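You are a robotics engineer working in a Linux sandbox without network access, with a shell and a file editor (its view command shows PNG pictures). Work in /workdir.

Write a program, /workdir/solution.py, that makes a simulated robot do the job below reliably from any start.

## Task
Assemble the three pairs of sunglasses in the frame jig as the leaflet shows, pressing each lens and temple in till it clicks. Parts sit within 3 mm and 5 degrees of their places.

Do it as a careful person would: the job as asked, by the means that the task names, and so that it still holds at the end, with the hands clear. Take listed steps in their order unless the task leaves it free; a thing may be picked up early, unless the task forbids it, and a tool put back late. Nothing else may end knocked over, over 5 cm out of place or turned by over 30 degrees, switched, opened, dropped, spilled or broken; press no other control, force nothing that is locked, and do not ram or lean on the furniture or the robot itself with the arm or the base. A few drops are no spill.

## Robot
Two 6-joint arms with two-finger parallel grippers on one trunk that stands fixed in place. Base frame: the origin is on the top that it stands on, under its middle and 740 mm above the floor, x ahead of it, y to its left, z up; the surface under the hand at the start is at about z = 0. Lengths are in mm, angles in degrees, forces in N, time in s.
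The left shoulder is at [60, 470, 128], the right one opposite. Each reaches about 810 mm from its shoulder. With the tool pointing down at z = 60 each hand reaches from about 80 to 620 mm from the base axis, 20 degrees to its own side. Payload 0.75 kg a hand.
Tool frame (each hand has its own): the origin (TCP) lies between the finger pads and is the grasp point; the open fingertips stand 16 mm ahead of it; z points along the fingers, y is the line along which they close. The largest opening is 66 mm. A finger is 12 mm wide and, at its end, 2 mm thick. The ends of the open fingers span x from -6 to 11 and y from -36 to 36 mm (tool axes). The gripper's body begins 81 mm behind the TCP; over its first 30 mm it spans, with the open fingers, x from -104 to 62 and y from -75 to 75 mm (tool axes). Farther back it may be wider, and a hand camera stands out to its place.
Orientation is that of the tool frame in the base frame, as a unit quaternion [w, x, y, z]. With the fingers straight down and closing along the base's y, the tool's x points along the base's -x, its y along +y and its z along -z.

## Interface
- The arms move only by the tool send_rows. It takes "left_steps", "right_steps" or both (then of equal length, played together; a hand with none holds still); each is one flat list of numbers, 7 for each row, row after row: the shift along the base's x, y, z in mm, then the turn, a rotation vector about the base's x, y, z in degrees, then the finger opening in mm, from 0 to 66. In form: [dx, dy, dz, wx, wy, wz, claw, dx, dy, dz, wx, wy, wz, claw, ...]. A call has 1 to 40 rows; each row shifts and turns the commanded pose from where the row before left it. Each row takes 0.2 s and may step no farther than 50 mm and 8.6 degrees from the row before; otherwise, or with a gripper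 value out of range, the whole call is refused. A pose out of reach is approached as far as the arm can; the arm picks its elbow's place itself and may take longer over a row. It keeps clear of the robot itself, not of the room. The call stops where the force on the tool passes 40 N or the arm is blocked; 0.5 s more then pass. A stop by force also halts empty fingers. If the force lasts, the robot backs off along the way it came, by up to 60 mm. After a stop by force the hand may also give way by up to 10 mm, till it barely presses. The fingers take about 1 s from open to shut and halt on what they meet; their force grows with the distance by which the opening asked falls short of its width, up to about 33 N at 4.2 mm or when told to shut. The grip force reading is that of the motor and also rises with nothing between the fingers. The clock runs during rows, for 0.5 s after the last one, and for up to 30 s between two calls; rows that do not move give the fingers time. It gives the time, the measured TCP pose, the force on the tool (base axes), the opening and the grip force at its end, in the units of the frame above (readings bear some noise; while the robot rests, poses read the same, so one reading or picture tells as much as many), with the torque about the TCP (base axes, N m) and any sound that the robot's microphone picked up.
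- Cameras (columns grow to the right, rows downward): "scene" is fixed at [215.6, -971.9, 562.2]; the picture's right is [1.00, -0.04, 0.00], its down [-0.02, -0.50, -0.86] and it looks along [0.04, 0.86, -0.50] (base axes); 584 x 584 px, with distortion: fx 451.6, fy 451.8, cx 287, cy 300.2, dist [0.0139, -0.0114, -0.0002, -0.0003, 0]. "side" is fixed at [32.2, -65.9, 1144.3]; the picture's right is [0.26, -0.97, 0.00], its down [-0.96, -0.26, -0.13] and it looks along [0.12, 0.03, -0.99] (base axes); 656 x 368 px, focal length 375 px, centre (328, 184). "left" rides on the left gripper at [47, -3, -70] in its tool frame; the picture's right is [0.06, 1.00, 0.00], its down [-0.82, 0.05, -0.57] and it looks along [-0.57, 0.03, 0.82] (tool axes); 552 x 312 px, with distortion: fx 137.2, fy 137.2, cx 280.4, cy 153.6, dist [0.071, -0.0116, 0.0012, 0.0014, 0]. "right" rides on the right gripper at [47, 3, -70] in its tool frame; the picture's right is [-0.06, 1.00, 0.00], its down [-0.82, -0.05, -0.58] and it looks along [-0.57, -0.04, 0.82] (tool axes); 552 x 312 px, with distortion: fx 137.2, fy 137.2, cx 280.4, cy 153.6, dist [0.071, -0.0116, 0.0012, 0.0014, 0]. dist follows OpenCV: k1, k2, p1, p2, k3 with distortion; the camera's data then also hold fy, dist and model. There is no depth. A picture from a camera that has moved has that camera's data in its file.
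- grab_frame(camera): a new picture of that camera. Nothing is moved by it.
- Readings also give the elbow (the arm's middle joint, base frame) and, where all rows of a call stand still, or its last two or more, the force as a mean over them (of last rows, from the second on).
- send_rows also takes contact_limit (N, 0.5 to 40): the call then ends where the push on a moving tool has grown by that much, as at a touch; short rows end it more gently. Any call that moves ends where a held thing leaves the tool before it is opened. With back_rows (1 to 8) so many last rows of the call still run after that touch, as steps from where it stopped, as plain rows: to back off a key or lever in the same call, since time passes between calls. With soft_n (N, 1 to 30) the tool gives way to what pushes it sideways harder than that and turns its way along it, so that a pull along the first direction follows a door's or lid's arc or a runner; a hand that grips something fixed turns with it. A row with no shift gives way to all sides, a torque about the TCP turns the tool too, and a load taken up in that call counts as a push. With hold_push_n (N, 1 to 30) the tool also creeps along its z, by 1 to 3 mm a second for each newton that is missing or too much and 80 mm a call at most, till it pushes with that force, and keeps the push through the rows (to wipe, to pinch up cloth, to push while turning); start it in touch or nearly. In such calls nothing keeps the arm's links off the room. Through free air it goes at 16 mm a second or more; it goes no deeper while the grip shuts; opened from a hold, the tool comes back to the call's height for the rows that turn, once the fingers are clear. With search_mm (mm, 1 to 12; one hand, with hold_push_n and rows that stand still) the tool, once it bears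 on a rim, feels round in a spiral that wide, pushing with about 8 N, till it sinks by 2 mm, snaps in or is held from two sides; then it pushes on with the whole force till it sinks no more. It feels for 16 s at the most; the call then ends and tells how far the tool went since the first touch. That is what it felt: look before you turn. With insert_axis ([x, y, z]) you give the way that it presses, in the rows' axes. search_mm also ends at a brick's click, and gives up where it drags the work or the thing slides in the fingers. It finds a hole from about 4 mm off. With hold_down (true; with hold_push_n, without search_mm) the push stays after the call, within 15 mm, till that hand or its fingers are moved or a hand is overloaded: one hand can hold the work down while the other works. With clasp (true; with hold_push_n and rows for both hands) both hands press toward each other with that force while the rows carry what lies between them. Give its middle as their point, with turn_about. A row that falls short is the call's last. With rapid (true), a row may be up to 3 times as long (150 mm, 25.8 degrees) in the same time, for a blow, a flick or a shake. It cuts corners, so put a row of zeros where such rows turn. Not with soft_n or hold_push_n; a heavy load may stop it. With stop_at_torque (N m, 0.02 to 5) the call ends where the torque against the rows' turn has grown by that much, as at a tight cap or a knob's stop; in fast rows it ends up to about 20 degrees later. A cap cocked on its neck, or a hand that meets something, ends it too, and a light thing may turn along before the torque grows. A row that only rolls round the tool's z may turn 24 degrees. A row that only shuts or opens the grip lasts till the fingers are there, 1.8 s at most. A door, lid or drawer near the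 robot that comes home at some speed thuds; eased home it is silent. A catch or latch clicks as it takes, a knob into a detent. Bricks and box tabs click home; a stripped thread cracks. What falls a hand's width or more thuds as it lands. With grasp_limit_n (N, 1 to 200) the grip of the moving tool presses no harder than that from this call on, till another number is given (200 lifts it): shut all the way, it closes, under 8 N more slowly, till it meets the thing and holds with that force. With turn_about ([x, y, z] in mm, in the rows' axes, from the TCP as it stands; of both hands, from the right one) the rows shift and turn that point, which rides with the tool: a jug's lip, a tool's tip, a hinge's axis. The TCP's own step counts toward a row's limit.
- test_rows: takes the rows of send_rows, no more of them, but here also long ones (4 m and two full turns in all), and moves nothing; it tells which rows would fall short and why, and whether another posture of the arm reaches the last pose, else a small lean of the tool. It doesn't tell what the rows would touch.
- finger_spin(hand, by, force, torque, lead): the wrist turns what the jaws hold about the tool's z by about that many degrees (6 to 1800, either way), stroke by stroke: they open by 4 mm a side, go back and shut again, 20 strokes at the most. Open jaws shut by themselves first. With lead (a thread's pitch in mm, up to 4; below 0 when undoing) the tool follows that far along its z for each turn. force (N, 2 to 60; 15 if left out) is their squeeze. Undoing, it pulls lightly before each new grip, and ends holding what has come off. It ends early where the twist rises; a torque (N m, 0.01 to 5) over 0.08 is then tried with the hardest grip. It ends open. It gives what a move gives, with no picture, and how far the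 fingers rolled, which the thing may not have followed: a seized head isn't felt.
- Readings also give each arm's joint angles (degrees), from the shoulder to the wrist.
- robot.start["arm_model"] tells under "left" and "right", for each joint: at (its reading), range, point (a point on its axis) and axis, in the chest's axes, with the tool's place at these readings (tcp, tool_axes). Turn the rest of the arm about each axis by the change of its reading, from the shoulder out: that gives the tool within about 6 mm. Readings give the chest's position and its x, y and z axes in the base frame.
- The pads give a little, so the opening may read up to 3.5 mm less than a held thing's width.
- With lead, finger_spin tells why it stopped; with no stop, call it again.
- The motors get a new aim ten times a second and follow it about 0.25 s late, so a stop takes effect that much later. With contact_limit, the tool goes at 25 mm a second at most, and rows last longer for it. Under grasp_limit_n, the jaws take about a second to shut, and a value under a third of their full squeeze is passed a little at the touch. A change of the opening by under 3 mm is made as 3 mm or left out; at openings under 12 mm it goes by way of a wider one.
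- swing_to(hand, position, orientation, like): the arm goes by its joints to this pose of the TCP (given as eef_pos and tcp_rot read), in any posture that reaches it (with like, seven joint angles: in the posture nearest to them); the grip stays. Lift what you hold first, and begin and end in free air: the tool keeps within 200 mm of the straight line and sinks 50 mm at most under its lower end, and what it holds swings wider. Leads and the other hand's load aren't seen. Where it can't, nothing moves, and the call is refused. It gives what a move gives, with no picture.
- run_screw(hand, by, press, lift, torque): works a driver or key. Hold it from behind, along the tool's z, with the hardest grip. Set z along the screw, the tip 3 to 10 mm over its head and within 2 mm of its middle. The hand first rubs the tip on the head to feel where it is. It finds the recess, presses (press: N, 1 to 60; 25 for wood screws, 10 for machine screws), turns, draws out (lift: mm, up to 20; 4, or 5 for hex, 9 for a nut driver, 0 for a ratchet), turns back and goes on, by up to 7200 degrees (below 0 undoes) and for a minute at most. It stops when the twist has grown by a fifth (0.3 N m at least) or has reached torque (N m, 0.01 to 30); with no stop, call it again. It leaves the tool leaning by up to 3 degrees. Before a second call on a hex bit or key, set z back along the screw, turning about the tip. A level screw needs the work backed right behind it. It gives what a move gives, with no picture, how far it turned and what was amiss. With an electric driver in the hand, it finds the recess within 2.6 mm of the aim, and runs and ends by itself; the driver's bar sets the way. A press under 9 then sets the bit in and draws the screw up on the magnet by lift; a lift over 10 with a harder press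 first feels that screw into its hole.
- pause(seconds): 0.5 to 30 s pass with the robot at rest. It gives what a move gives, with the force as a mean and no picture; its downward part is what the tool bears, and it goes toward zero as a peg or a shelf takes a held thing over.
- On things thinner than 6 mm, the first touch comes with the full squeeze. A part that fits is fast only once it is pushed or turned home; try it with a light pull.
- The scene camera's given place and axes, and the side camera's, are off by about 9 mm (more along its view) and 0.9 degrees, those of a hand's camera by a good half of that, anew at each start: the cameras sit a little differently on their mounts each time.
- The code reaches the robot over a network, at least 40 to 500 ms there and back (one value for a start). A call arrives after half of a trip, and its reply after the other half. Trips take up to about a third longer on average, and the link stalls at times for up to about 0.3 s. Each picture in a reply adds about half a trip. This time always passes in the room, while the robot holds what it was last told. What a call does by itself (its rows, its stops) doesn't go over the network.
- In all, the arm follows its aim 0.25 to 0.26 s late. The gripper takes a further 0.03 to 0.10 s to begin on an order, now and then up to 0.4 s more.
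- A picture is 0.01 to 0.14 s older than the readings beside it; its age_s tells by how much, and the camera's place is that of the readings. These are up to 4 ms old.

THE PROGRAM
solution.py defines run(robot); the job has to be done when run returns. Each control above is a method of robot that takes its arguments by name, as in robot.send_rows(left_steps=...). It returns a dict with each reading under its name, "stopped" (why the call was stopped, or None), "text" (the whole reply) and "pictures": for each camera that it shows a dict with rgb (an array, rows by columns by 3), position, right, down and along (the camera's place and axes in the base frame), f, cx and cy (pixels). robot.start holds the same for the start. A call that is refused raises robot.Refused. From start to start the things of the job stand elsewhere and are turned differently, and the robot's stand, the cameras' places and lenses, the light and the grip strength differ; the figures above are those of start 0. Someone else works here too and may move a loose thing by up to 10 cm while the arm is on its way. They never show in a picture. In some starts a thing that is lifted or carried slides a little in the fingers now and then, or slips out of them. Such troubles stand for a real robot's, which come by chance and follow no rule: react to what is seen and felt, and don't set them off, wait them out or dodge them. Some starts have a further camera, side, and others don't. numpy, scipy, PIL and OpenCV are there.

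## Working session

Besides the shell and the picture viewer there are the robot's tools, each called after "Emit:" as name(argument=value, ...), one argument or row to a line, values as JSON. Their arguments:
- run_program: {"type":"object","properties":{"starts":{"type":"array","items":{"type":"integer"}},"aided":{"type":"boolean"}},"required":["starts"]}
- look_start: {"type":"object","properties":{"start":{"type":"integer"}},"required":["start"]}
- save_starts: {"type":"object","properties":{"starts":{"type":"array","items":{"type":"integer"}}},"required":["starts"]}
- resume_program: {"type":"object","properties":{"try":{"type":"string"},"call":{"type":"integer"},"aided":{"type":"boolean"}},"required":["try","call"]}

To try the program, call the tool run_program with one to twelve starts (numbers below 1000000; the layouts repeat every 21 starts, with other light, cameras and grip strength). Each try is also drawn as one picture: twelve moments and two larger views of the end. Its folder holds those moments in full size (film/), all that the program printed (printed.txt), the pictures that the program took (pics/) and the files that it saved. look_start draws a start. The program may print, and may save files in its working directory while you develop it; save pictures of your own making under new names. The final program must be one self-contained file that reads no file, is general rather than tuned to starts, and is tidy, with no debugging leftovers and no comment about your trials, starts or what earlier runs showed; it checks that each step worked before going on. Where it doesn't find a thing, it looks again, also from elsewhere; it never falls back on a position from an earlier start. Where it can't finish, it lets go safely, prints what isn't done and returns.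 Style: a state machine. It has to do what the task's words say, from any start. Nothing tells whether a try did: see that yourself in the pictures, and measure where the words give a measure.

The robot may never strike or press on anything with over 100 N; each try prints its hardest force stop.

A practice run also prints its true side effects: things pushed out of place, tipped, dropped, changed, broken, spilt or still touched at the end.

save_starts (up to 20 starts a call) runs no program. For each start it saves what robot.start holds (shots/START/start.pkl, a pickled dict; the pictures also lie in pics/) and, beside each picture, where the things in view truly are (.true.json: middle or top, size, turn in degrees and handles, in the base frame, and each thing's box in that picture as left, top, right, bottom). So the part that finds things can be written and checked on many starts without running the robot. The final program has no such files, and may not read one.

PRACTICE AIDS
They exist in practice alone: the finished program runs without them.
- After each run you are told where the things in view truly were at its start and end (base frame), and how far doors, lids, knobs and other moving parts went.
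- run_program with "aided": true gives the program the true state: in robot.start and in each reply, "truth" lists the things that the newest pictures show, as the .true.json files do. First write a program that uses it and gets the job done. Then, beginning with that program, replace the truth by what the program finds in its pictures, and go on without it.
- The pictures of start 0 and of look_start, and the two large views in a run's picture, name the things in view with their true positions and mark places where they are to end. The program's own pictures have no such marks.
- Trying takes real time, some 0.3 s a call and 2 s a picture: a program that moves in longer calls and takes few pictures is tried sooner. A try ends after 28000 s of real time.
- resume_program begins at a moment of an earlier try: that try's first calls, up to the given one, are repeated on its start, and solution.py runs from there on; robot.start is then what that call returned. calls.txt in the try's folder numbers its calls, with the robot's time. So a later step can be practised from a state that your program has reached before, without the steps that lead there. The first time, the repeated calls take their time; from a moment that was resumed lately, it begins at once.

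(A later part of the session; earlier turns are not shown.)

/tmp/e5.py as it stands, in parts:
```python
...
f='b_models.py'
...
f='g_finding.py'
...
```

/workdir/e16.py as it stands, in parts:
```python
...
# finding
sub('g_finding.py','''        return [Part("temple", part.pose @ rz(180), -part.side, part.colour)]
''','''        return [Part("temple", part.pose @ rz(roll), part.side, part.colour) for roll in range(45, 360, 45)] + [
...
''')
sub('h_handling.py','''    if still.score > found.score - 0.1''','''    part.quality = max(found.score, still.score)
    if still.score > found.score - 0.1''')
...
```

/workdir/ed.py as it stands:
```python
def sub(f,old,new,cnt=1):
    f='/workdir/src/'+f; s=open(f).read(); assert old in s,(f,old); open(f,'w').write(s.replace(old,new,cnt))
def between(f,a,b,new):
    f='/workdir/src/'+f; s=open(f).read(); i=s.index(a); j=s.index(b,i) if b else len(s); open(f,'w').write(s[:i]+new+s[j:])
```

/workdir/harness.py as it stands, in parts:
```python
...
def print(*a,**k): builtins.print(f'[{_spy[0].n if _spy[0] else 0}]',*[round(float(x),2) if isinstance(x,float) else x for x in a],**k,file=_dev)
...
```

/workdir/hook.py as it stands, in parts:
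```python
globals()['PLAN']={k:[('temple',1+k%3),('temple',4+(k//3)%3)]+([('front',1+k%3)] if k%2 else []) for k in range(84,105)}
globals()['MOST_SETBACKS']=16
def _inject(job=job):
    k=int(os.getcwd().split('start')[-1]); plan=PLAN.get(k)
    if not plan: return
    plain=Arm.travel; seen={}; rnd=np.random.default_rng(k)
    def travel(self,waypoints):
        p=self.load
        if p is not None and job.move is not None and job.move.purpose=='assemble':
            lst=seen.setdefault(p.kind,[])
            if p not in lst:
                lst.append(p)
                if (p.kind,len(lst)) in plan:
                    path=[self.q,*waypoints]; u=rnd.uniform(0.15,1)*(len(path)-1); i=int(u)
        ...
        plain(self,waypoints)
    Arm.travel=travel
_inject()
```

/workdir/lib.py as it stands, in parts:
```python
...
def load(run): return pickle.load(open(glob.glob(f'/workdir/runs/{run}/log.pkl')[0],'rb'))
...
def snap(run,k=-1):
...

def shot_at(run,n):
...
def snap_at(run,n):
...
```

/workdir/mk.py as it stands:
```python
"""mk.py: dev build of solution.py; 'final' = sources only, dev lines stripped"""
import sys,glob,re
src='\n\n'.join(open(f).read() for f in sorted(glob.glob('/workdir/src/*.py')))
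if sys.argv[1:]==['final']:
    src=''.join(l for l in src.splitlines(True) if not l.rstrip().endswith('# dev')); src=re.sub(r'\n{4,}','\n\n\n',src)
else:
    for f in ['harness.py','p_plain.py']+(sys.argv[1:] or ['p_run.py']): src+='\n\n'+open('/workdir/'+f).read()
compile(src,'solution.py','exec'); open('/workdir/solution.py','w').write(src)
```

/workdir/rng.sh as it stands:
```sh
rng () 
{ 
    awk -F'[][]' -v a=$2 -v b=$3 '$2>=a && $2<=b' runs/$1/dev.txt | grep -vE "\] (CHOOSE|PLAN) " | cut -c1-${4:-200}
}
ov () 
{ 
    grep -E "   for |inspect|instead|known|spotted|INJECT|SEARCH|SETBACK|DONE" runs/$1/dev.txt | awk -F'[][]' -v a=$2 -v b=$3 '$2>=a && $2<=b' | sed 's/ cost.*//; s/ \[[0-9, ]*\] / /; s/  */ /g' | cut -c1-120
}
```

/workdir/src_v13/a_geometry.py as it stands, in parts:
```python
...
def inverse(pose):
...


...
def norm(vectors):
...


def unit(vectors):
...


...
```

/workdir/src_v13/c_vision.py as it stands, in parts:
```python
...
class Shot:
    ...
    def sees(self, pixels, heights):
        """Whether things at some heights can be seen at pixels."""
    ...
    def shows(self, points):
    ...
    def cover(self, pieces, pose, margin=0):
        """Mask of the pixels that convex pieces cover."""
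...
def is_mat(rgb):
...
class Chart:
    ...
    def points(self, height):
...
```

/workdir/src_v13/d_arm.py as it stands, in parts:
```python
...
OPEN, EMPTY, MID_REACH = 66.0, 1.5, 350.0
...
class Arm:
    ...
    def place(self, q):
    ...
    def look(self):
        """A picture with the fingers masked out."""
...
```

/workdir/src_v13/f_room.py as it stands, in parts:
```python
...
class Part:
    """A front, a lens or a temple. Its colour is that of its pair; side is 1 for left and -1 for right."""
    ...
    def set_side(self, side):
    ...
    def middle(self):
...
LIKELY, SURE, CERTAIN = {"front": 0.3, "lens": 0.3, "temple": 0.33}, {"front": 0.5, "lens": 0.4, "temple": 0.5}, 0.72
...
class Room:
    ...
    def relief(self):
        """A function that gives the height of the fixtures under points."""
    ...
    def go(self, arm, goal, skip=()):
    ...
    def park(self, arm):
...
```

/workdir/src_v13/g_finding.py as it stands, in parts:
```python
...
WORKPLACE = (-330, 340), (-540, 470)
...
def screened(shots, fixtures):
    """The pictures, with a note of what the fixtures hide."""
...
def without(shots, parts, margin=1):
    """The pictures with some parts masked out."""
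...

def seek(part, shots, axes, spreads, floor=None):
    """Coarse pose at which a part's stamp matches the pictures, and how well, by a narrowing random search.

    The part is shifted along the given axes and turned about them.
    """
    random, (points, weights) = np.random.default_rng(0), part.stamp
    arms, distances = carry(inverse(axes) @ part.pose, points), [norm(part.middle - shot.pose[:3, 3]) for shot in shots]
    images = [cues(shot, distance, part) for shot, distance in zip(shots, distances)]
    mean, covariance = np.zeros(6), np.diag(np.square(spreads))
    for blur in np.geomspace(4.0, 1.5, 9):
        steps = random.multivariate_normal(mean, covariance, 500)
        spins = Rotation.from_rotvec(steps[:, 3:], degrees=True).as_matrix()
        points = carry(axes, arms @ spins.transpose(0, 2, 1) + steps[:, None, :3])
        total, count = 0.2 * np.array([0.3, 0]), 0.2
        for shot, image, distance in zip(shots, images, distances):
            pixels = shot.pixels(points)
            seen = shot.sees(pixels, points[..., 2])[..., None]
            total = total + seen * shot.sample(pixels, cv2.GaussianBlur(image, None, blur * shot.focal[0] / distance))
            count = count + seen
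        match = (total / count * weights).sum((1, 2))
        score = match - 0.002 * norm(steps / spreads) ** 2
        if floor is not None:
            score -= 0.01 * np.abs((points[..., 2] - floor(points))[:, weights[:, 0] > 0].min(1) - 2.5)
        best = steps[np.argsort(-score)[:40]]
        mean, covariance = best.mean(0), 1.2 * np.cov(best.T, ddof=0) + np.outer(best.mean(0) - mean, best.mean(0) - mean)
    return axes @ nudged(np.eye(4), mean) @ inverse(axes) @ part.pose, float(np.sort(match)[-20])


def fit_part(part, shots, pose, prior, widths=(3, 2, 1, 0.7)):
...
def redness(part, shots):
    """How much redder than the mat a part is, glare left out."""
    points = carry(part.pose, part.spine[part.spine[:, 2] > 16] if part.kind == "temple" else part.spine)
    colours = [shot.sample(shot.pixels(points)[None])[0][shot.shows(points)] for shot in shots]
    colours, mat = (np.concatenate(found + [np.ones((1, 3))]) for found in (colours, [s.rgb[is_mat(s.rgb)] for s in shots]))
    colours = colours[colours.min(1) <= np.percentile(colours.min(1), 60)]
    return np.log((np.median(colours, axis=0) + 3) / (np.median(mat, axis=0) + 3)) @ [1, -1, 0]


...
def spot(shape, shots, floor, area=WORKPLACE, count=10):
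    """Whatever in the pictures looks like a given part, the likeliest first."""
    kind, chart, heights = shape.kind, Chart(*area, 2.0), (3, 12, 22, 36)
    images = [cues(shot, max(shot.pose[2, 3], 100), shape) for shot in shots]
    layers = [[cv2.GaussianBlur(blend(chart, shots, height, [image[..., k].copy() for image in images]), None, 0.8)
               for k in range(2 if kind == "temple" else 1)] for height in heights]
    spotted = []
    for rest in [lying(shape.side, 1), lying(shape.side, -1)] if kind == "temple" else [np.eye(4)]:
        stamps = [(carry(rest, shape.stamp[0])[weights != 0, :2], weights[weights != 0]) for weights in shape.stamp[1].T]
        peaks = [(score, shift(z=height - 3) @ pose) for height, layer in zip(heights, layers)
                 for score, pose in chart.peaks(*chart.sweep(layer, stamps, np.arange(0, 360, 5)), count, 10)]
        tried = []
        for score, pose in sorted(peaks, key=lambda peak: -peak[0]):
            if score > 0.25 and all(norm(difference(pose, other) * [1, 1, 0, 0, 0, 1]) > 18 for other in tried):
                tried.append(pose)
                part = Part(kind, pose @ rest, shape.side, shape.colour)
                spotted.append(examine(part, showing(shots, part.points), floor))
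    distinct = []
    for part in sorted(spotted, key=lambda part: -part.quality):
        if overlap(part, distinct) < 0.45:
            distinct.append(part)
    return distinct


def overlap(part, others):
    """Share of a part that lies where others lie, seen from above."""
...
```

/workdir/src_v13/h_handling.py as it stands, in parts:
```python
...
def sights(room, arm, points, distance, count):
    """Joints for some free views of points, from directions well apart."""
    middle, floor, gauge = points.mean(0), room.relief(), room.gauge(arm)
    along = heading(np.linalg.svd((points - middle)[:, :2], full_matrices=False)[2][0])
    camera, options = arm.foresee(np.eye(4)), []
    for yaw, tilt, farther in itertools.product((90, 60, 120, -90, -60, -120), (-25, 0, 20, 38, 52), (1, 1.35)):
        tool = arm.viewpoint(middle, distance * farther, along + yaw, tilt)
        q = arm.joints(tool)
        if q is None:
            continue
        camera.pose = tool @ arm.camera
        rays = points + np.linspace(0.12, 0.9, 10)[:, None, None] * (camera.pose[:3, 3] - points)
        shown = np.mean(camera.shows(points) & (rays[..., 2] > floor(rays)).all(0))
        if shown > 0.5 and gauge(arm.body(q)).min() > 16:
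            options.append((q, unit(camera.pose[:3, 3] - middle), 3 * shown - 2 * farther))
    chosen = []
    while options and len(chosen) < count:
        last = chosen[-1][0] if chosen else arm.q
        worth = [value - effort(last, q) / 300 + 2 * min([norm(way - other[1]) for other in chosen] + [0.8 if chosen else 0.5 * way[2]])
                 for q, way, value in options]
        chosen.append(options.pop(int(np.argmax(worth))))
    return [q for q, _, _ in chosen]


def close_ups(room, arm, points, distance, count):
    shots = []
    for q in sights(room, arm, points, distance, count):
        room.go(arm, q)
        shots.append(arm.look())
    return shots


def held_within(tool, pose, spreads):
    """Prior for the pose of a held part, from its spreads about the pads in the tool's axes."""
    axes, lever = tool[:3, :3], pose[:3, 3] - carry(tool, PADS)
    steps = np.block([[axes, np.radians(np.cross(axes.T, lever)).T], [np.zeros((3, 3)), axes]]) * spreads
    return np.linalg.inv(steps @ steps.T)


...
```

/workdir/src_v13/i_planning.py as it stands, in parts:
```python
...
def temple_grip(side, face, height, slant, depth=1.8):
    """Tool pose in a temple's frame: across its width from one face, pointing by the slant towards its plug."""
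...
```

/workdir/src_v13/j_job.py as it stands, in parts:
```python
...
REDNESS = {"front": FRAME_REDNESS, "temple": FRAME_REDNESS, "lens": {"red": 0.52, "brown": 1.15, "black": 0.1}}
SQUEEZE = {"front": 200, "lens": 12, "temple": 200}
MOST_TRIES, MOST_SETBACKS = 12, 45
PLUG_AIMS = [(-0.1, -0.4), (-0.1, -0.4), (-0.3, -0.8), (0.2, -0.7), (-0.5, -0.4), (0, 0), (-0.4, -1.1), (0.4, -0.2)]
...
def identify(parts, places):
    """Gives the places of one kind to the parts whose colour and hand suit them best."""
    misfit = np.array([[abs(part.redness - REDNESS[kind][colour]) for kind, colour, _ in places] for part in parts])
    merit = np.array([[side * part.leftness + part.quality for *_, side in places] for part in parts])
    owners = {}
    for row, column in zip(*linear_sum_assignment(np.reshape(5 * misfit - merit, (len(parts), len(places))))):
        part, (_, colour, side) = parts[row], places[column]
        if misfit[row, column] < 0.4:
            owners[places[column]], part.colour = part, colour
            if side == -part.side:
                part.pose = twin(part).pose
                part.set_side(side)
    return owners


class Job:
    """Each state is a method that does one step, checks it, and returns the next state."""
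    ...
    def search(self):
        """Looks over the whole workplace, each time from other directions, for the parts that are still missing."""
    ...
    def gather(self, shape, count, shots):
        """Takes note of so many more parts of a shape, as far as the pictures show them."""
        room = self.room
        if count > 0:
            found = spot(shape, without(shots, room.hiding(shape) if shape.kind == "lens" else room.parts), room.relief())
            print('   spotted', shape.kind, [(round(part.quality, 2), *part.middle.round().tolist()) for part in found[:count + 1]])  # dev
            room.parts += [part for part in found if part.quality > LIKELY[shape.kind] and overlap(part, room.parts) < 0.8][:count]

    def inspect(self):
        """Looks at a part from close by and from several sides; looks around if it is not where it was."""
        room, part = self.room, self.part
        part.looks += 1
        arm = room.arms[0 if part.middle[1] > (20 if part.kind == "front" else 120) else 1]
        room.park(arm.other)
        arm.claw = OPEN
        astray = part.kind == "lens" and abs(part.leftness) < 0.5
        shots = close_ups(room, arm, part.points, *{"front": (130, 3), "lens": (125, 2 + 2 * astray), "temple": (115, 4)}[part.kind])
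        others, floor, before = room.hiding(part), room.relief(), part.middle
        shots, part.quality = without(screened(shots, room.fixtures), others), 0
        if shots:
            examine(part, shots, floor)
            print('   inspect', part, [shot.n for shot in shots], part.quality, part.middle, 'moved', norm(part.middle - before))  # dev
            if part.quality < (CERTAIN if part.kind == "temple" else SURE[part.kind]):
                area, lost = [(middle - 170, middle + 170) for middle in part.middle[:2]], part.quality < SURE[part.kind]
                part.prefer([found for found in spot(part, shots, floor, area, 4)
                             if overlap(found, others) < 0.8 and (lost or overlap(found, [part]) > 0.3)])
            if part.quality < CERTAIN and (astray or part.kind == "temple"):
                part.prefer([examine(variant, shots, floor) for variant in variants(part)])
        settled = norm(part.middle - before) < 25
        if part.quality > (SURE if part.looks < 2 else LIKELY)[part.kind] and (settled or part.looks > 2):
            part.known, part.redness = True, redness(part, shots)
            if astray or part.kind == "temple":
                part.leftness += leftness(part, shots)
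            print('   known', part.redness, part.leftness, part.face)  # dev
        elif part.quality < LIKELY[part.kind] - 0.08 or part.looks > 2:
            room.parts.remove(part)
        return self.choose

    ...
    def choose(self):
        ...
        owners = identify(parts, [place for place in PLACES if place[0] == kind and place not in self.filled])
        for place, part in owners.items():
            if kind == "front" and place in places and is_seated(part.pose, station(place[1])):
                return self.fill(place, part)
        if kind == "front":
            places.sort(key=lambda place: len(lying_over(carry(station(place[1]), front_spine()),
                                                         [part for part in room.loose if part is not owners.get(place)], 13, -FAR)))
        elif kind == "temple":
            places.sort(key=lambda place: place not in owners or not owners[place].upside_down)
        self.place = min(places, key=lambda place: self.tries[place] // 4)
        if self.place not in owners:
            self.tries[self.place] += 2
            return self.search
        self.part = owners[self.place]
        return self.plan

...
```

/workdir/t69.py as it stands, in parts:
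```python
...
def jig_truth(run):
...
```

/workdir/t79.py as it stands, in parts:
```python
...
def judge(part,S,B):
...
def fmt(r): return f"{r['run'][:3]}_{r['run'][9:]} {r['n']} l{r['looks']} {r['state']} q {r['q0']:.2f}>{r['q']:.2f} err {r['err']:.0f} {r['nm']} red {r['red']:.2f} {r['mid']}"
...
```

```bash
cd /workdir && cat ed.py && cat > e17.py <<'EOF'
from ed import *
sub('g_finding','''def seek(part, shots, axes''','''def without_flanks(shots, fixtures):
    """The pictures with the fixtures' shaded flanks, which look like temples, masked out."""
    shots = without(shots, [])
    for shot, (pose, pieces) in itertools.product(shots, fixtures.values()):
        for piece in pieces:
            flank = shot.cover([piece], pose) > shot.cover([piece[piece[:, 2] == piece[:, 2].max()]], pose)
            shot.free = shot.free & 1 - cv2.dilate(np.uint8(flank), np.ones((3, 3), np.uint8))
    return shots


def seek(part, shots, axes''')
sub('j_job','''        shots, part.quality = without(screened(shots, room.fixtures), others), 0
''','''        shots, part.quality = without(screened(shots, room.fixtures), others), 0
        if part.kind == "temple":
            shots = without_flanks(shots, room.fixtures)
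''')
sub('j_job','''area, lost = [(middle - 170, middle + 170) for middle in part.middle[:2]], part.quality < SURE[part.kind]''',
'''area = [np.clip([middle - 170, middle + 170], *limits) for middle, limits in zip(part.middle, WORKPLACE)]
                lost = part.quality < SURE[part.kind]''')
EOF
python e17.py && python t79.py a && cat > t80.py <<'EOF'
from t79 import *
A,B=[{(r['run'],r['n']):r for r in pickle.load(open(f'v/bench_{k}.pkl','rb'))} for k in sys.argv[1:3]]
for k in A:
    a,b=A[k],B[k]
    if b['err']>=8 or a['err']>=8 or a['state']!=b['state']: print(f"{a['state']:5} {a['q']:.2f} {a['err']:3.0f} |",fmt(b))
ok=[k for k in A if A[k]['err']<8 and B[k]['err']<8]; print('mean q',np.mean([A[k]['q'] for k in ok]),np.mean([B[k]['q'] for k in ok]),'err',np.mean([A[k]['err'] for k in ok]),np.mean([B[k]['err'] for k in ok]))
EOF
python t80.py base a
```

```text
def sub(f,old,new,cnt=1):
    f='/workdir/src/'+f; s=open(f).read(); assert old in s,(f,old); open(f,'w').write(s.replace(old,new,cnt))
def between(f,a,b,new):
    f='/workdir/src/'+f; s=open(f).read(); i=s.index(a); j=s.index(b,i) if b else len(s); open(f,'w').write(s[:i]+new+s[j:])Traceback (most recent call last):
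  File "/workdir/e17.py", line 2, in <module>
    sub('g_finding','''def seek(part, shots, axes''','''def without_flanks(shots, fixtures):
    ~~~^^^^^^^^^^^^^^^^^^^^^^^^^^^^^^^^^^^^^^^^^^^^^^^^^^^^^^^^^^^^^^^^^^^^^^^^^^^^^^^^^^^^^
        """The pictures with the fixtures' shaded flanks, which look like temples, masked out."""
        ^^^^^^^^^^^^^^^^^^^^^^^^^^^^^^^^^^^^^^^^^^^^^^^^^^^^^^^^^^^^^^^^^^^^^^^^^^^^^^^^^^^^^^^^^
    ...<7 lines>...
    
    
    def seek(part, shots, axes''')
    ^^^^^^^^^^^^^^^^^^^^^^^^^^^^^^
  File "/workdir/ed.py", line 2, in sub
    f='/workdir/src/'+f; s=open(f).read(); assert old in s,(f,old); open(f,'w').write(s.replace(old,new,cnt))
                           ~~~~^^^
FileNotFoundError: [Errno 2] No such file or directory: '/workdir/src/g_finding'
python3.13: can't open file '/workdir/t80.py': [Errno 2] No such file or directory
```

```bash
cd /workdir && sed -i "s#f='/workdir/src/'+f;#f='/workdir/src/'+f.removesuffix('.py')+'.py';#" ed.py && cat > t80.py <<'EOF'
from t79 import *
A,B=[{(r['run'],r['n']):r for r in pickle.load(open(f'v/bench_{k}.pkl','rb'))} for k in sys.argv[1:3]]
for k in A:
    a,b=A[k],B[k]
    if b['err']>=8 or a['err']>=8 or a['state']!=b['state']: print(f"{a['state']:5} {a['q']:.2f} {a['err']:3.0f} |",fmt(b).replace('-hand',''))
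ok=[k for k in A if A[k]['err']<8 and B[k]['err']<8]; print('mean q',np.mean([A[k]['q'] for k in ok]),np.mean([B[k]['q'] for k in ok]),'err',np.mean([A[k]['err'] for k in ok]),np.mean([B[k]['err'] for k in ok]))
EOF
python e17.py && python t79.py a && python t80.py base a
```

```text
80
Counter({('known', True): 38, ('open', True): 15, ('open', False): 14, ('known', False): 11, ('lost', False): 2}) 530.1499342918396
open  0.44   1 | 047_73 158 l0 known q 0.44>0.51 err 2 brown left red 0.98 [  54. -116.   10.]
open  0.69 193 | 047_79 815 l0 open q 0.26>0.73 err 151 black right red 1.02 [-196. -401.   14.]
known 0.74  74 | 047_79 817 l2 known q 0.00>0.74 err 74 brown right red 1.19 [ -88. -344.   71.]
known 0.61 185 | 047_79 825 l2 known q 0.38>0.60 err 185 brown right red 0.32 [-184. -450.   16.]
open  0.46 182 | 052_104 729 l0 open q 0.23>0.58 err 1 black left red 0.60 [83. 15. 18.]
open  0.73 254 | 052_104 739 l1 open q 0.07>0.60 err 65 black left red 0.60 [125.  62.  20.]
known 0.61 233 | 052_104 747 l2 known q 0.23>0.64 err 400 black left red 0.17 [115. 414.  18.]
open  0.52 113 | 052_104 769 l0 lost q 0.12>0.05 err 220 black left red 0.60 [ 11. 202.  16.]
known 0.67 412 | 052_104 773 l2 known q 0.01>0.65 err 432 black left red 0.46 [-187.  333.   21.]
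known 0.59 183 | 052_104 783 l2 known q 0.34>0.55 err 420 black left red 0.45 [-166.  332.   26.]
open  0.47   2 | 052_84 859 l0 open q 0.02>0.56 err 49 brown right red 1.00 [-25.  67.  24.]
open  0.77 253 | 052_86 1114 l0 open q 0.28>0.77 err 2 black right red 0.59 [-164. -149.    5.]
open  0.48 371 | 052_86 1122 l1 open q 0.23>0.48 err 383 black right red 0.59 [-122. -507.   16.]
known 0.74 562 | 052_86 1128 l2 known q 0.29>0.41 err 426 black right red 0.91 [-145. -553.    6.]
open  0.38  41 | 052_91 1048 l0 open q 0.03>0.41 err 26 red right red 1.58 [ 30. -16.  26.]
open  0.54 167 | 052_91 1056 l1 known q 0.33>0.47 err 2 red right red 1.50 [-10.   6.  20.]
known 0.37 106 | 052_91 1066 l2 known q 0.28>0.78 err 69 red right red 1.40 [35. 27. 30.]
open  0.52  92 | 052_91 1106 l0 open q 0.14>0.51 err 411 red right red 0.00 [ 73. 401.  25.]
known 0.72 371 | 052_91 1110 l2 known q 0.16>0.71 err 382 red right red 0.43 [-201.  328.   20.]
known 0.43 193 | 052_91 1120 l2 known q 0.30>0.58 err 17 red right red 1.24 [ 5. 16. 22.]
open  0.40 269 | 052_91 1158 l0 lost q 0.16>0.16 err 232 black right red 0.00 [ 285. -551.    6.]
open  0.64  49 | 052_91 1679 l0 open q 0.28>0.62 err 72 red right red 0.59 [-31.  73.  27.]
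open  0.72 118 | 052_91 1685 l1 open q 0.05>0.67 err 107 red right red 0.59 [-57. -97.   9.]
lost  0.12 120 | 052_91 1693 l2 known q 0.12>0.55 err 68 red right red 1.17 [ 22. -52.  29.]
open  0.61  22 | 052_91 1733 l0 open q 0.16>0.51 err 3 red right red 0.00 [-1. 12. 19.]
open  0.55 136 | 052_91 1739 l1 open q 0.20>0.47 err 1 red right red 0.00 [-1. 13. 19.]
open  0.71 186 | 052_91 1757 l0 open q 0.23>0.45 err 415 red right red 0.00 [-192.  378.   13.]
open  0.52 277 | 052_91 1765 l1 open q 0.32>0.34 err 64 red right red 0.00 [-75.  47.  27.]
known 0.60 193 | 052_91 1773 l2 known q 0.15>0.62 err 414 red right red 0.41 [-169.  393.   19.]
open  0.70  22 | 052_92 796 l0 open q 0.10>0.84 err 13 black left red 0.63 [ 22. 117.   8.]
open  0.70  13 | 052_93 562 l0 open q 0.03>0.69 err 14 red left red 1.66 [ -2. 117.  22.]
open  0.61  17 | 052_95 889 l0 open q 0.02>0.66 err 7 brown right red 0.95 [ -10. -118.   11.]
known 0.75  31 | 052_97 146 l0 known q 0.69>0.70 err 4 black left red 0.47 [152.   6.   3.]
open  0.69 101 | 052_97 162 l0 open q 0.26>0.69 err 102 red right red 0.00 [ -33. -522.   23.]
open  0.82 250 | 052_97 170 l1 open q 0.24>0.60 err 29 red left red 0.00 [  15. -448.   10.]
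mean q 0.6954651363309629 0.7222094427640826 err 2.34115974865284 2.473796729548385
```

```bash
cd /workdir && diff -r src_v13 src; pgrep -fa t79 | head
```

```text
diff -r src_v13/g_finding.py src/g_finding.py
109a110,119
> def without_flanks(shots, fixtures):
>     """The pictures with the fixtures' shaded flanks, which look like temples, masked out."""
>     shots = without(shots, [])
>     for shot, (pose, pieces) in itertools.product(shots, fixtures.values()):
>         for piece in pieces:
>             flank = shot.cover([piece], pose) > shot.cover([piece[piece[:, 2] == piece[:, 2].max()]], pose)
>             shot.free = shot.free & 1 - cv2.dilate(np.uint8(flank), np.ones((3, 3), np.uint8))
>     return shots
> 
> 
diff -r src_v13/j_job.py src/j_job.py
112a113,114
>         if part.kind == "temple":
>             shots = without_flanks(shots, room.fixtures)
117c119,120
<                 area, lost = [(middle - 170, middle + 170) for middle in part.middle[:2]], part.quality < SURE[part.kind]
---
>                 area = [np.clip([middle - 170, middle + 170], *limits) for middle, limits in zip(part.middle, WORKPLACE)]
>                 lost = part.quality < SURE[part.kind]
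```

```bash
cd /workdir && cat > t81.py <<'EOF'
from t79 import *
R=pickle.load(open('v/bench_a.pkl','rb'))
for r in sorted(R,key=lambda r:r['err']):
    if r['q']<0.33 or (r['err']<8 and r['q']>0.62): continue
    S=[shot_at(r['run'],i) for i in r['ids']]; job=snap_at(r['run'],r['ids'][0]); p=Part('temple',r['pose'],r['side'])
    S=without_flanks(without(screened(S,job.room.fixtures),[o for o in job.room.parts if o.known]),job.room.fixtures)
    out=[]
    for s in S:
        d=s.pose[:3,3]-p.middle; out.append('%3.0f%% %3.0f %2.0f'%(100*s.shows(p.points).mean(),norm(d),np.degrees(np.arcsin(d[2]/norm(d)))))
    fl=job.room.relief(); gap=p.points[:,2]-fl(p.points)
    print(r['run'][9:],r['n'],'err %3.0f q %.2f'%(r['err'],r['q']),' | '.join(out),'gap %.0f..%.0f'%(gap.min(),gap.max()))
EOF
python t81.py
```

```text
91 1749 err   1 q 0.55  39% 212 22 |  44% 199 50 |  46% 199 18 |  29% 222 15 gap 4..8
91 1739 err   1 q 0.47  44% 173 58 |  46% 157 30 |  46% 196 29 gap 2..9
104 729 err   1 q 0.58  34% 156 31 |  73% 142 52 |  71% 138 52 |  39% 130 27 gap 3..16
73 166 err   1 q 0.50  80% 114 46 |  93% 116 84 |  49% 116 32 |  85% 117 47 gap 2..14
97 154 err   2 q 0.53 100% 119 84 | 100% 117 48 |  98% 117 47 |  63% 117 47 gap 2..7
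91 1056 err   2 q 0.47  41% 100 47 |  39%  97 48 |  46%  96 32 |  54% 145 70 gap 5..9
75 164 err   2 q 0.55  95% 113 85 |  95% 116 46 |  98% 114 31 |  98% 112 30 gap 1..14
73 158 err   2 q 0.51  88% 112 64 |  76% 111 63 |  71% 114 31 |  59% 114 44 gap 2..14
91 1733 err   3 q 0.51   0% 160 46 |  41% 218 22 |  49% 217 16 |  34% 225 16 gap 2..10
92 796 err  13 q 0.84   0% 227 32 |  66% 202 21 |   0% 165 43 |  98% 233 17 gap -5..16
93 562 err  14 q 0.69   2% 213 21 |   0% 163 43 | 100% 199 26 |  27% 232 14 gap -1..34
91 1120 err  17 q 0.58   0% 216 31 |  20% 277 17 |  12% 298 12 |  34% 263 13 gap 1..17
91 1048 err  26 q 0.41  41% 157 36 |   0%  97 69 |   2% 122 57 |   0%  75 70 gap 2..16
97 170 err  29 q 0.60  32% 166 44 |   0%  97 59 |   0%  62 77 |  46% 133 55 gap 2..41
84 859 err  49 q 0.56  66% 212 20 |   0% 121 51 |   0% 119 37 |   0% 136 44 gap 4..33
91 1765 err  64 q 0.34   0% 150 43 |   2% 219 26 |  12% 254 12 |   0% 247 13 gap 9..31
104 739 err  65 q 0.60  32% 202 26 |   0% 152 35 |   0% 133 42 | 100% 206 13 gap 1..35
91 1693 err  68 q 0.55  27% 131 51 |  59% 166 24 |  80% 149 18 |   5% 126 32 gap 1..52
91 1066 err  69 q 0.78  98% 210 16 |   0% 170 48 |   0% 197 17 |  44% 209 16 gap -1..38
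91 1679 err  72 q 0.62   0% 104 53 |  95% 191 12 |  17% 207 11 |  24% 195 19 gap -5..44
79 817 err  74 q 0.74 100% 145 38 gap -2..119
97 162 err 102 q 0.69  95% 164 30 |   0% 108 49 |   0%  65 69 |   0%  91 61 gap 10..27
91 1685 err 107 q 0.67  39% 209 54 |   0% 107 63 gap -4..27
79 815 err 151 q 0.73   0% 253 36 | 100% 281 16 |  85% 309 14 |   0% 141 33 gap -4..31
79 825 err 185 q 0.60   0% 222 41 |  95% 280 24 |   0% 160 35 |   0% 125 46 gap 3..30
91 1110 err 382 q 0.71 100% 353 12 gap 10..28
86 1122 err 383 q 0.48   0% 270 25 | 100% 354 14 |   0% 275 24 |   0% 283 32 gap 8..18
104 747 err 400 q 0.64   0% 215 33 | 100% 280 18 |   0% 254 25 |   0% 143 25 gap -3..47
91 1106 err 411 q 0.51   0% 233 27 | 100% 305 14 |  20% 280 16 |   0% 131 24 gap 3..47
91 1773 err 414 q 0.62   0% 213 31 |  20% 263 24 | 100% 248 15 |  22% 307 12 gap 4..43
91 1757 err 415 q 0.45   0% 228 29 |  49% 250 27 |  54% 316 13 |  39% 252 17 gap 7..21
104 783 err 420 q 0.55  15% 222 30 |  98% 223 14 |  68% 273 17 |  32% 213 22 gap 6..42
86 1128 err 426 q 0.41  78% 126 63 |  95% 167 32 |  95% 165 66 gap -5..9
104 773 err 432 q 0.65 100% 380 12 gap 8..30
```

```bash
cd /workdir && . ./rng.sh; ov 052_start91 1030 1400 | grep -vE "inspect|instead" | head -20; cat > t82.py <<'EOF'
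"""redness of temples in the hand just after lifting"""
from lib import *
import re
res={}
for d in sorted(glob.glob('runs/047_*')+glob.glob('runs/052_*')):
    run=d.split('/')[1]; cur=None; out=[]
    for l in open(d+'/dev.txt'):
        m=re.search(r': (assemble|turn over) (\w+) temple (-?1) .* (left|right) cost .* open [\d.]+ (\[.*?\]) (\[.*?\])',l)
        if m: cur=m; continue
        if '   for ' in l: cur=None
        h=re.search(r'in hand (\d+) ([\d.]+)',l)
        if h and cur and cur.group(1)=='assemble':
            s=shot_at(run,int(h.group(1))); side=int(cur.group(3)); p=Part('temple',None,side)
            t=np.array(cur.group(5)[1:-1].split(),float)
            held=min((temple_grip(side,-1,a,b) for a in (35,29,42) for b in (30,23,36)),key=lambda T:norm(T[:3,3]-t))
            pose=s.tool@inverse(held); f=fit_part(p,[s],pose,held_within(s.tool,pose,[2,.6,2,2,4,2]),(6,4,2,1,.7)); p.pose=f.pose
            r=redness(p,[s]); res.setdefault(cur.group(2),[]).append((round(r,2),round(f.score,2),run[9:])); cur=None
for c,v in res.items():
    v.sort(); print(c,len(v),[tuple(map(str,x)) for x in v[:4]],np.median([x[0] for x in v]),[tuple(map(str,x)) for x in v[-4:]])
EOF
python t82.py
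```

```text
[1036] INJECT drop red temple -1 [ 92.51 -64.66 89.02]
[1038] SETBACK injected drop [' File "solution.py", line 1169, in go', ' arm.travel(self.route(arm, arm.reach(goal) if g
[1066] known 0.43 -0.04 -1
[1066] SEARCH t 1747.5 cpu 138.02
[1098] spotted temple [(0.48, -66.0, 235.0, 17.0), (0.37, 12.0, 232.0, 19.0)]
[1120] known 0.59 0.02 -1
[1120] SEARCH t 1870.8 cpu 175.41
[1148] spotted temple [(0.69, 293.0, -551.0, 7.0), (0.67, 309.0, -550.0, 8.0)]
[1158] for the brown pair's right temple : assemble brown temple -1 [ 89.78 -429.85 3.15] right
[1398] SETBACK the temple did not click [' File "solution.py", line 1785, in run', ' state = state()']
red 41 [('1.43', '0.99', '84'), ('1.46', '0.99', '84'), ('1.54', '0.97', '104'), ('1.55', '0.97', '79')] 1.91 [('2.16', '0.98', '68'), ('2.2', '0.96', '73'), ('2.26', '0.97', '68'), ('2.28', '0.99', '86')]
brown 53 [('0.55', '0.99', '86'), ('0.69', '0.97', '91'), ('0.71', '0.96', '91'), ('0.77', '1.0', '104')] 1.04 [('1.32', '0.95', '80'), ('1.33', '1.0', '64'), ('1.37', '0.97', '97'), ('1.41', '0.96', '95')]
black 46 [('0.52', '0.86', '81'), ('0.54', '0.89', '84'), ('0.54', '0.94', '81'), ('0.54', '0.95', '69')] 0.6 [('0.68', '0.94', '91'), ('0.68', '0.98', '86'), ('0.7', '0.92', '92'), ('0.74', '0.98', '104')]
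```

```bash
cd /workdir && cat > e18.py <<'EOF'
from ed import *
sub('g_finding','''            seen = shot.sees(pixels, points[..., 2])[..., None]
''','''            steepness = min(2 * unit(shot.pose[:3, 3] - part.middle)[2], 1)
            seen = steepness**3 * shot.sees(pixels, points[..., 2])[..., None]
''')
sub('g_finding','''    colours, mat = (np.concatenate(found''','''    if part.kind != "lens":
        colours = [each[~is_mat(each)] for each in colours]
    colours, mat = (np.concatenate(found''')
sub('g_finding','''        if overlap(part, distinct) < 0.45:''','''        if overlap(part, distinct) < 0.45 and all(low < middle < high for middle, (low, high) in zip(part.middle, WORKPLACE)):''')
sub('j_job','''        settled = norm(part.middle - before) < 25
        if part.quality > (SURE if part.looks < 2 else LIKELY)[part.kind] and (settled or part.looks > 2):''',
'''        if part.quality > (SURE if part.looks < 2 else LIKELY)[part.kind] and norm(part.middle - before) < 25:''')
sub('j_job','''LIKELY[part.kind] - 0.08 or part.looks > 2:''','''LIKELY[part.kind] - 0.08 or part.looks > 3:''')
between('j_job','    misfit = np.array([[abs(part.redness','            owners[places[column]]','''    gains = np.zeros((len(parts), len(places)))
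    for (row, part), (column, (kind, colour, side)) in itertools.product(enumerate(parts), enumerate(places)):
        misfit = abs(part.redness - REDNESS[kind][colour]) / (0.4 if kind == "lens" else 0.3 * REDNESS[kind][colour])
        gains[row, column] = (misfit < 1) * (3 - 2 * misfit + side * part.leftness + part.quality)
    owners = {}
    for row, column in zip(*linear_sum_assignment(gains.clip(0), maximize=True)):
        part, (_, colour, side) = parts[row], places[column]
        if gains[row, column] > 0:
''')
sub('j_job','''            places.sort(key=lambda place: place not in owners or not owners[place].upside_down)
''','''            places = ([place for place in places if place in owners and owners[place].upside_down]
                      + [place for place in places if place[2] == places[0][2]])
''')
EOF
python e18.py && python t79.py b && python t80.py a b
```

```text
80
Counter({('known', True): 37, ('open', False): 21, ('open', True): 17, ('lost', False): 5}) 541.5242009162903
open  0.73 151 | 047_79 815 l0 open q 0.26>0.82 err 1 brown right red 1.02 [ -65. -310.   32.]
known 0.74  74 | 047_79 817 l2 open q 0.00>0.74 err 74 brown right red 1.02 [ -88. -344.   71.]
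known 0.60 185 | 047_79 825 l2 open q 0.38>0.55 err 216 brown right red 1.02 [-197. -477.    7.]
open  0.60  65 | 052_104 739 l1 open q 0.07>0.37 err 63 black left red 0.60 [23. 29. 37.]
known 0.64 400 | 052_104 747 l2 lost q 0.23>0.09 err 260 black left red 0.60 [ 38. 252.  18.]
lost  0.05 220 | 052_104 769 l0 lost q 0.12>0.05 err 220 black left red 0.60 [ 11. 202.  16.]
known 0.65 432 | 052_104 773 l2 open q 0.01>0.39 err 437 black left red 0.60 [-196.  328.   20.]
known 0.55 420 | 052_104 783 l2 open q 0.34>0.38 err 455 black left red 0.60 [-179.  371.   18.]
open  0.56  49 | 052_84 859 l0 open q 0.02>0.52 err 3 brown right red 1.00 [-45.  22.  14.]
open  0.48 383 | 052_86 1122 l1 open q 0.23>0.39 err 346 black right red 0.59 [-180. -493.   21.]
known 0.41 426 | 052_86 1128 l2 open q 0.29>0.47 err 378 black right red 0.59 [-198. -512.    2.]
open  0.41  26 | 052_91 1048 l0 open q 0.03>0.41 err 26 red right red 1.58 [ 30. -16.  26.]
known 0.78  69 | 052_91 1066 l2 open q 0.28>0.52 err 45 red right red 1.58 [ 36. -14.  20.]
open  0.51 411 | 052_91 1106 l0 lost q 0.14>0.11 err 255 red right red 0.00 [-68. 235.  21.]
known 0.71 382 | 052_91 1110 l2 open q 0.16>0.37 err 367 red right red 0.00 [-222.  314.   19.]
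known 0.58  17 | 052_91 1120 l2 open q 0.30>0.38 err 255 red right red 0.00 [-27. 240.  17.]
lost  0.16 232 | 052_91 1158 l0 lost q 0.16>0.16 err 232 black right red 0.00 [ 285. -551.    6.]
open  0.62  72 | 052_91 1679 l0 open q 0.28>0.34 err 52 red right red 0.59 [-25.  47.  21.]
open  0.67 107 | 052_91 1685 l1 open q 0.05>0.67 err 107 red right red 0.59 [-57. -97.   9.]
known 0.55  68 | 052_91 1693 l2 open q 0.12>0.51 err 63 red right red 0.59 [ 23. -47.  26.]
known 0.55   1 | 052_91 1749 l2 open q 0.04>0.53 err 1 red right red 0.00 [-2. 15. 18.]
open  0.45 415 | 052_91 1757 l0 open q 0.23>0.39 err 438 red right red 0.00 [-189.  408.   16.]
open  0.34  64 | 052_91 1765 l1 lost q 0.32>0.12 err 180 red right red 0.00 [-27. 181.  13.]
known 0.62 414 | 052_91 1773 l2 open q 0.15>0.54 err 209 red right red 0.00 [-12. 229.  16.]
open  0.84  13 | 052_92 796 l0 open q 0.10>0.57 err 17 black left red 0.63 [  2. 120.  16.]
open  0.69  14 | 052_93 562 l0 open q 0.03>0.68 err 12 red left red 1.66 [ 15. 137.   5.]
open  0.66   7 | 052_95 889 l0 open q 0.02>0.56 err 10 brown right red 0.95 [ -13. -119.   10.]
open  0.69 102 | 052_97 162 l0 open q 0.26>0.67 err 103 red right red 0.00 [ -38. -524.   22.]
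open  0.60  29 | 052_97 170 l1 open q 0.24>0.60 err 29 red left red 0.00 [  15. -448.   10.]
mean q 0.7058922037518982 0.7022763596584876 err 2.4385631267243477 2.597880132337735
```

```bash
cd /workdir && cat > e19.py <<'EOF'
from ed import *
between('j_job','''        arm = room.arms[0 if part.middle[1] > (20''','''        others, floor, before =''','''        astray = part.kind == "lens" and abs(part.leftness) < 0.5
        arms = room.arms[::1 if part.middle[1] > (20 if part.kind == "front" else 120) else -1]
        shots = close_ups(room, arms, part.points, *{"front": (130, 3), "lens": (125, 2 + 2 * astray), "temple": (115, 4)}[part.kind])
''')
between('h_handling','def close_ups','def held_within','''def close_ups(room, arms, points, distance, count):
    """Pictures of some points by the first arm that has several views of them."""
    for arm in arms:
        room.park(arm.other)
        arm.claw, shots = OPEN, []
        for q in sights(room, arm, points, distance, count):
            room.go(arm, q)
            shots.append(arm.look())
        if len(shots) > 1:
            break
    return shots


''')
sub('h_handling','(-25, 0, 20, 38, 52), (1, 1.35))','(-25, 0, 20, 38, 52), (1, 1.35, 1.8))')
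sub('j_job','''        if count > 0:
            found =''','''        if count > 0:
            shots = without_flanks(shots, room.fixtures) if shape.kind == "temple" else shots
            found =''')
sub('j_job','MOST_TRIES, MOST_SETBACKS = 12, 45','MOST_TRIES, MOST_SETBACKS = 18, 45')
EOF
python e19.py; cat p_run.py; cat > t83.py <<'EOF'
"""initial search with and without flank masks"""
from t79 import *
def f(run):
    L=open(f'runs/{run}/dev.txt').read(); ids=eval(re.search(r'survey (\[.*\])',L).group(1)); S=[shot_at(run,i) for i in ids]
    job=snap(run,0); room=job.room; B=jig_truth(run); out=run
    for p in room.parts: p.set_side(p.side)
    keep=[p for p in room.parts if p.kind!='temple']; old=[p for p in room.parts if p.kind=='temple']
    Job.gather.__globals__['print']=lambda *a,**k:None
    room.parts=keep[:]; S=screened(S,room.fixtures)
    for k in range(2): job.gather(Part('temple'),6-sum(p.kind=='temple' for p in room.parts),S)
    new=[p for p in room.parts if p.kind=='temple']
    for ps in (old,new): out+=' | '+' '.join('%.2f/%d'%(p.quality,judge(p,S,B)[0]) for p in ps)
    return out
with mp.Pool(2) as p:
    for r in p.map(f,[d.split('/')[1] for d in sorted(glob.glob('runs/052_*')+glob.glob('runs/047_*'))],1): print(r[4:])
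EOF
python t83.py
```

```text
import glob
def snapshot(robot,obj):
    n=LOG[-1]['n'] if LOG else robot.n; a=obj.room.arms
    pickle.dump(dict(n=n,obj=to_plain(obj)),open(f'snap_{n}.pkl','wb'))
    builtins.print(n,robot.t,*a[0].reply['left_eef_pos'],*a[1].reply['right_eef_pos'],file=open('snaps.txt','a'))
def find_snap(robot):
    k=os.getcwd().split('_')[-1]; best=None
    for f in sorted(glob.glob(f'/workdir/runs/*_{k}/snaps.txt')):
        for l in open(f):
            v=list(map(float,l.split())); d=abs(v[1]-robot.start['t'])/3+norm(np.array(v[2:])-(list(robot.start['left_eef_pos'])+list(robot.start['right_eef_pos'])))
            if best is None or d<=best[0]: best=d,f.replace('snaps.txt',f'snap_{int(v[0])}.pkl')
    return best
def run(robot):
  robot=Spy(robot)
  try:
    if robot.start.get('t',0)<1: job=Job(robot); state=job.prepare
    else:
        d,f=find_snap(robot)
        if os.path.exists('/workdir/snap.txt'): f=open('/workdir/snap.txt').read().strip()
        s=pickle.load(open(f,'rb')); robot.n=s['n']; job=from_plain(s['obj'],robot); print('resume',f,d); state=job.choose
        for p in job.room.parts: p.set_side(p.side)
        for (kind,c,side),p in job.filled.items():
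            if kind=='lens': F=job.filled['front',c,0]; F.model=Model(F.model.pieces+[p.model.pieces[0]+[0,side*EYE_CENTRE,LENS_SEAT]])
        for a in job.room.arms: a.note(robot.start)
    if os.path.exists('/workdir/hook.py'): exec(open('/workdir/hook.py').read(),globals(),dict(job=job,robot=robot))
    (globals().get('EXPERIMENT') or job.run)(state)
    builtins.print('filled',len(job.filled),'setbacks',len(job.setbacks),'t',robot.t)
  except Exception: print(traceback.format_exc()); builtins.print('CRASH')
  finally: dump()
start64 | 0.99/3 0.96/2 0.93/4 0.86/1 0.78/4 0.69/3 | 0.99/3 0.96/2 0.93/4 0.86/1 0.79/4 0.67/6
start66 | 1.00/6 0.94/6 0.94/1 0.90/7 0.81/4 0.70/7 | 1.00/6 0.94/6 0.94/1 0.90/7 0.81/4 0.73/6
start68 | 1.01/3 0.96/2 0.93/4 0.87/0 0.83/2 0.82/2 | 1.01/3 0.96/2 0.92/4 0.90/1 0.85/1 0.83/2
start69 | 1.02/3 1.01/3 0.91/5 0.86/4 0.73/5 0.57/49 | 1.02/3 1.01/3 0.91/5 0.85/5 0.73/5 0.58/4
start73 | 0.99/1 0.95/1 0.81/1 0.78/1 0.66/2 0.51/3 | 0.99/1 0.95/1 0.81/1 0.78/1 0.66/2 0.53/2
start75 | 0.96/2 0.87/3 0.80/2 0.73/2 0.66/3 0.60/4 | 0.96/2 0.87/3 0.81/2 0.79/2 0.76/3 0.58/5
start79 | 1.10/3 1.04/1 0.92/3 0.92/4 0.88/1 0.73/3 | 1.10/3 1.05/1 0.92/3 0.92/4 0.87/1 0.73/3
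start80 | 0.99/1 0.98/0 0.88/2 0.69/4 0.62/5 0.59/6 | 0.99/1 0.99/1 0.90/3 0.70/4 0.61/6 0.60/2
start81 | 0.93/2 0.91/2 0.89/1 0.72/1 0.62/2 0.61/2 | 0.92/2 0.91/2 0.89/1 0.75/1 0.67/1 0.62/2
start82 | 1.02/1 0.85/0 0.82/2 0.74/1 0.73/2 0.54/2 | 1.02/1 0.84/0 0.83/2 0.77/2 0.72/1 0.54/2
start104 | 0.97/1 0.94/2 0.86/3 0.86/2 0.74/2 0.63/4 | 1.05/2 0.94/2 0.88/3 0.86/2 0.65/1 0.64/5
start84 | 1.03/1 0.88/1 0.87/1 0.73/2 0.66/4 0.51/2 | 1.03/1 0.89/1 0.88/2 0.72/2 0.66/4 0.58/2
start86 | 1.00/2 0.97/5 0.91/4 0.90/5 0.82/2 0.81/2 | 0.99/2 0.97/5 0.90/5 0.88/5 0.82/2 0.81/2
start88 | 0.95/6 0.94/4 0.85/3 0.84/8 0.83/6 0.72/3 | 0.96/6 0.94/4 0.85/3 0.84/8 0.83/6 0.73/3
start91 | 1.04/1 0.86/1 0.84/1 0.80/1 0.75/1 0.59/12 | 1.04/1 0.87/0 0.80/1 0.77/1 0.76/2 0.61/14
start92 | 0.78/3 0.77/2 0.66/2 0.59/4 0.59/4 0.58/3 | 0.79/3 0.77/2 0.66/3 0.65/2 0.59/4 0.58/3
start93 | 0.96/5 0.91/4 0.88/2 0.78/5 0.75/5 0.71/3 | 0.97/5 0.91/4 0.88/2 0.77/5 0.75/5 0.71/3
start95 | 0.90/5 0.89/3 0.77/5 0.74/3 0.69/3 0.49/3 | 0.90/5 0.86/3 0.78/5 0.74/3 0.69/3 0.52/3
start97 | 0.87/2 0.67/2 0.62/3 0.59/2 0.58/4 0.40/11 | 0.87/2 0.69/2 0.67/2 0.62/1 0.57/4 0.40/11
start98 | 0.99/4 0.94/3 0.92/3 0.73/4 0.69/3 0.69/5 | 0.99/4 0.94/3 0.92/3 0.72/4 0.69/5 0.68/8
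```

```bash
cd /workdir && rm -f snap.txt && sed -i "s/MOST_SETBACKS'\]=16/MOST_SETBACKS']=20/" hook.py && python mk.py && head -2 hook.py
```

```text
globals()['PLAN']={k:[('temple',1+k%3),('temple',4+(k//3)%3)]+([('front',1+k%3)] if k%2 else []) for k in range(84,105)}
globals()['MOST_SETBACKS']=20
```

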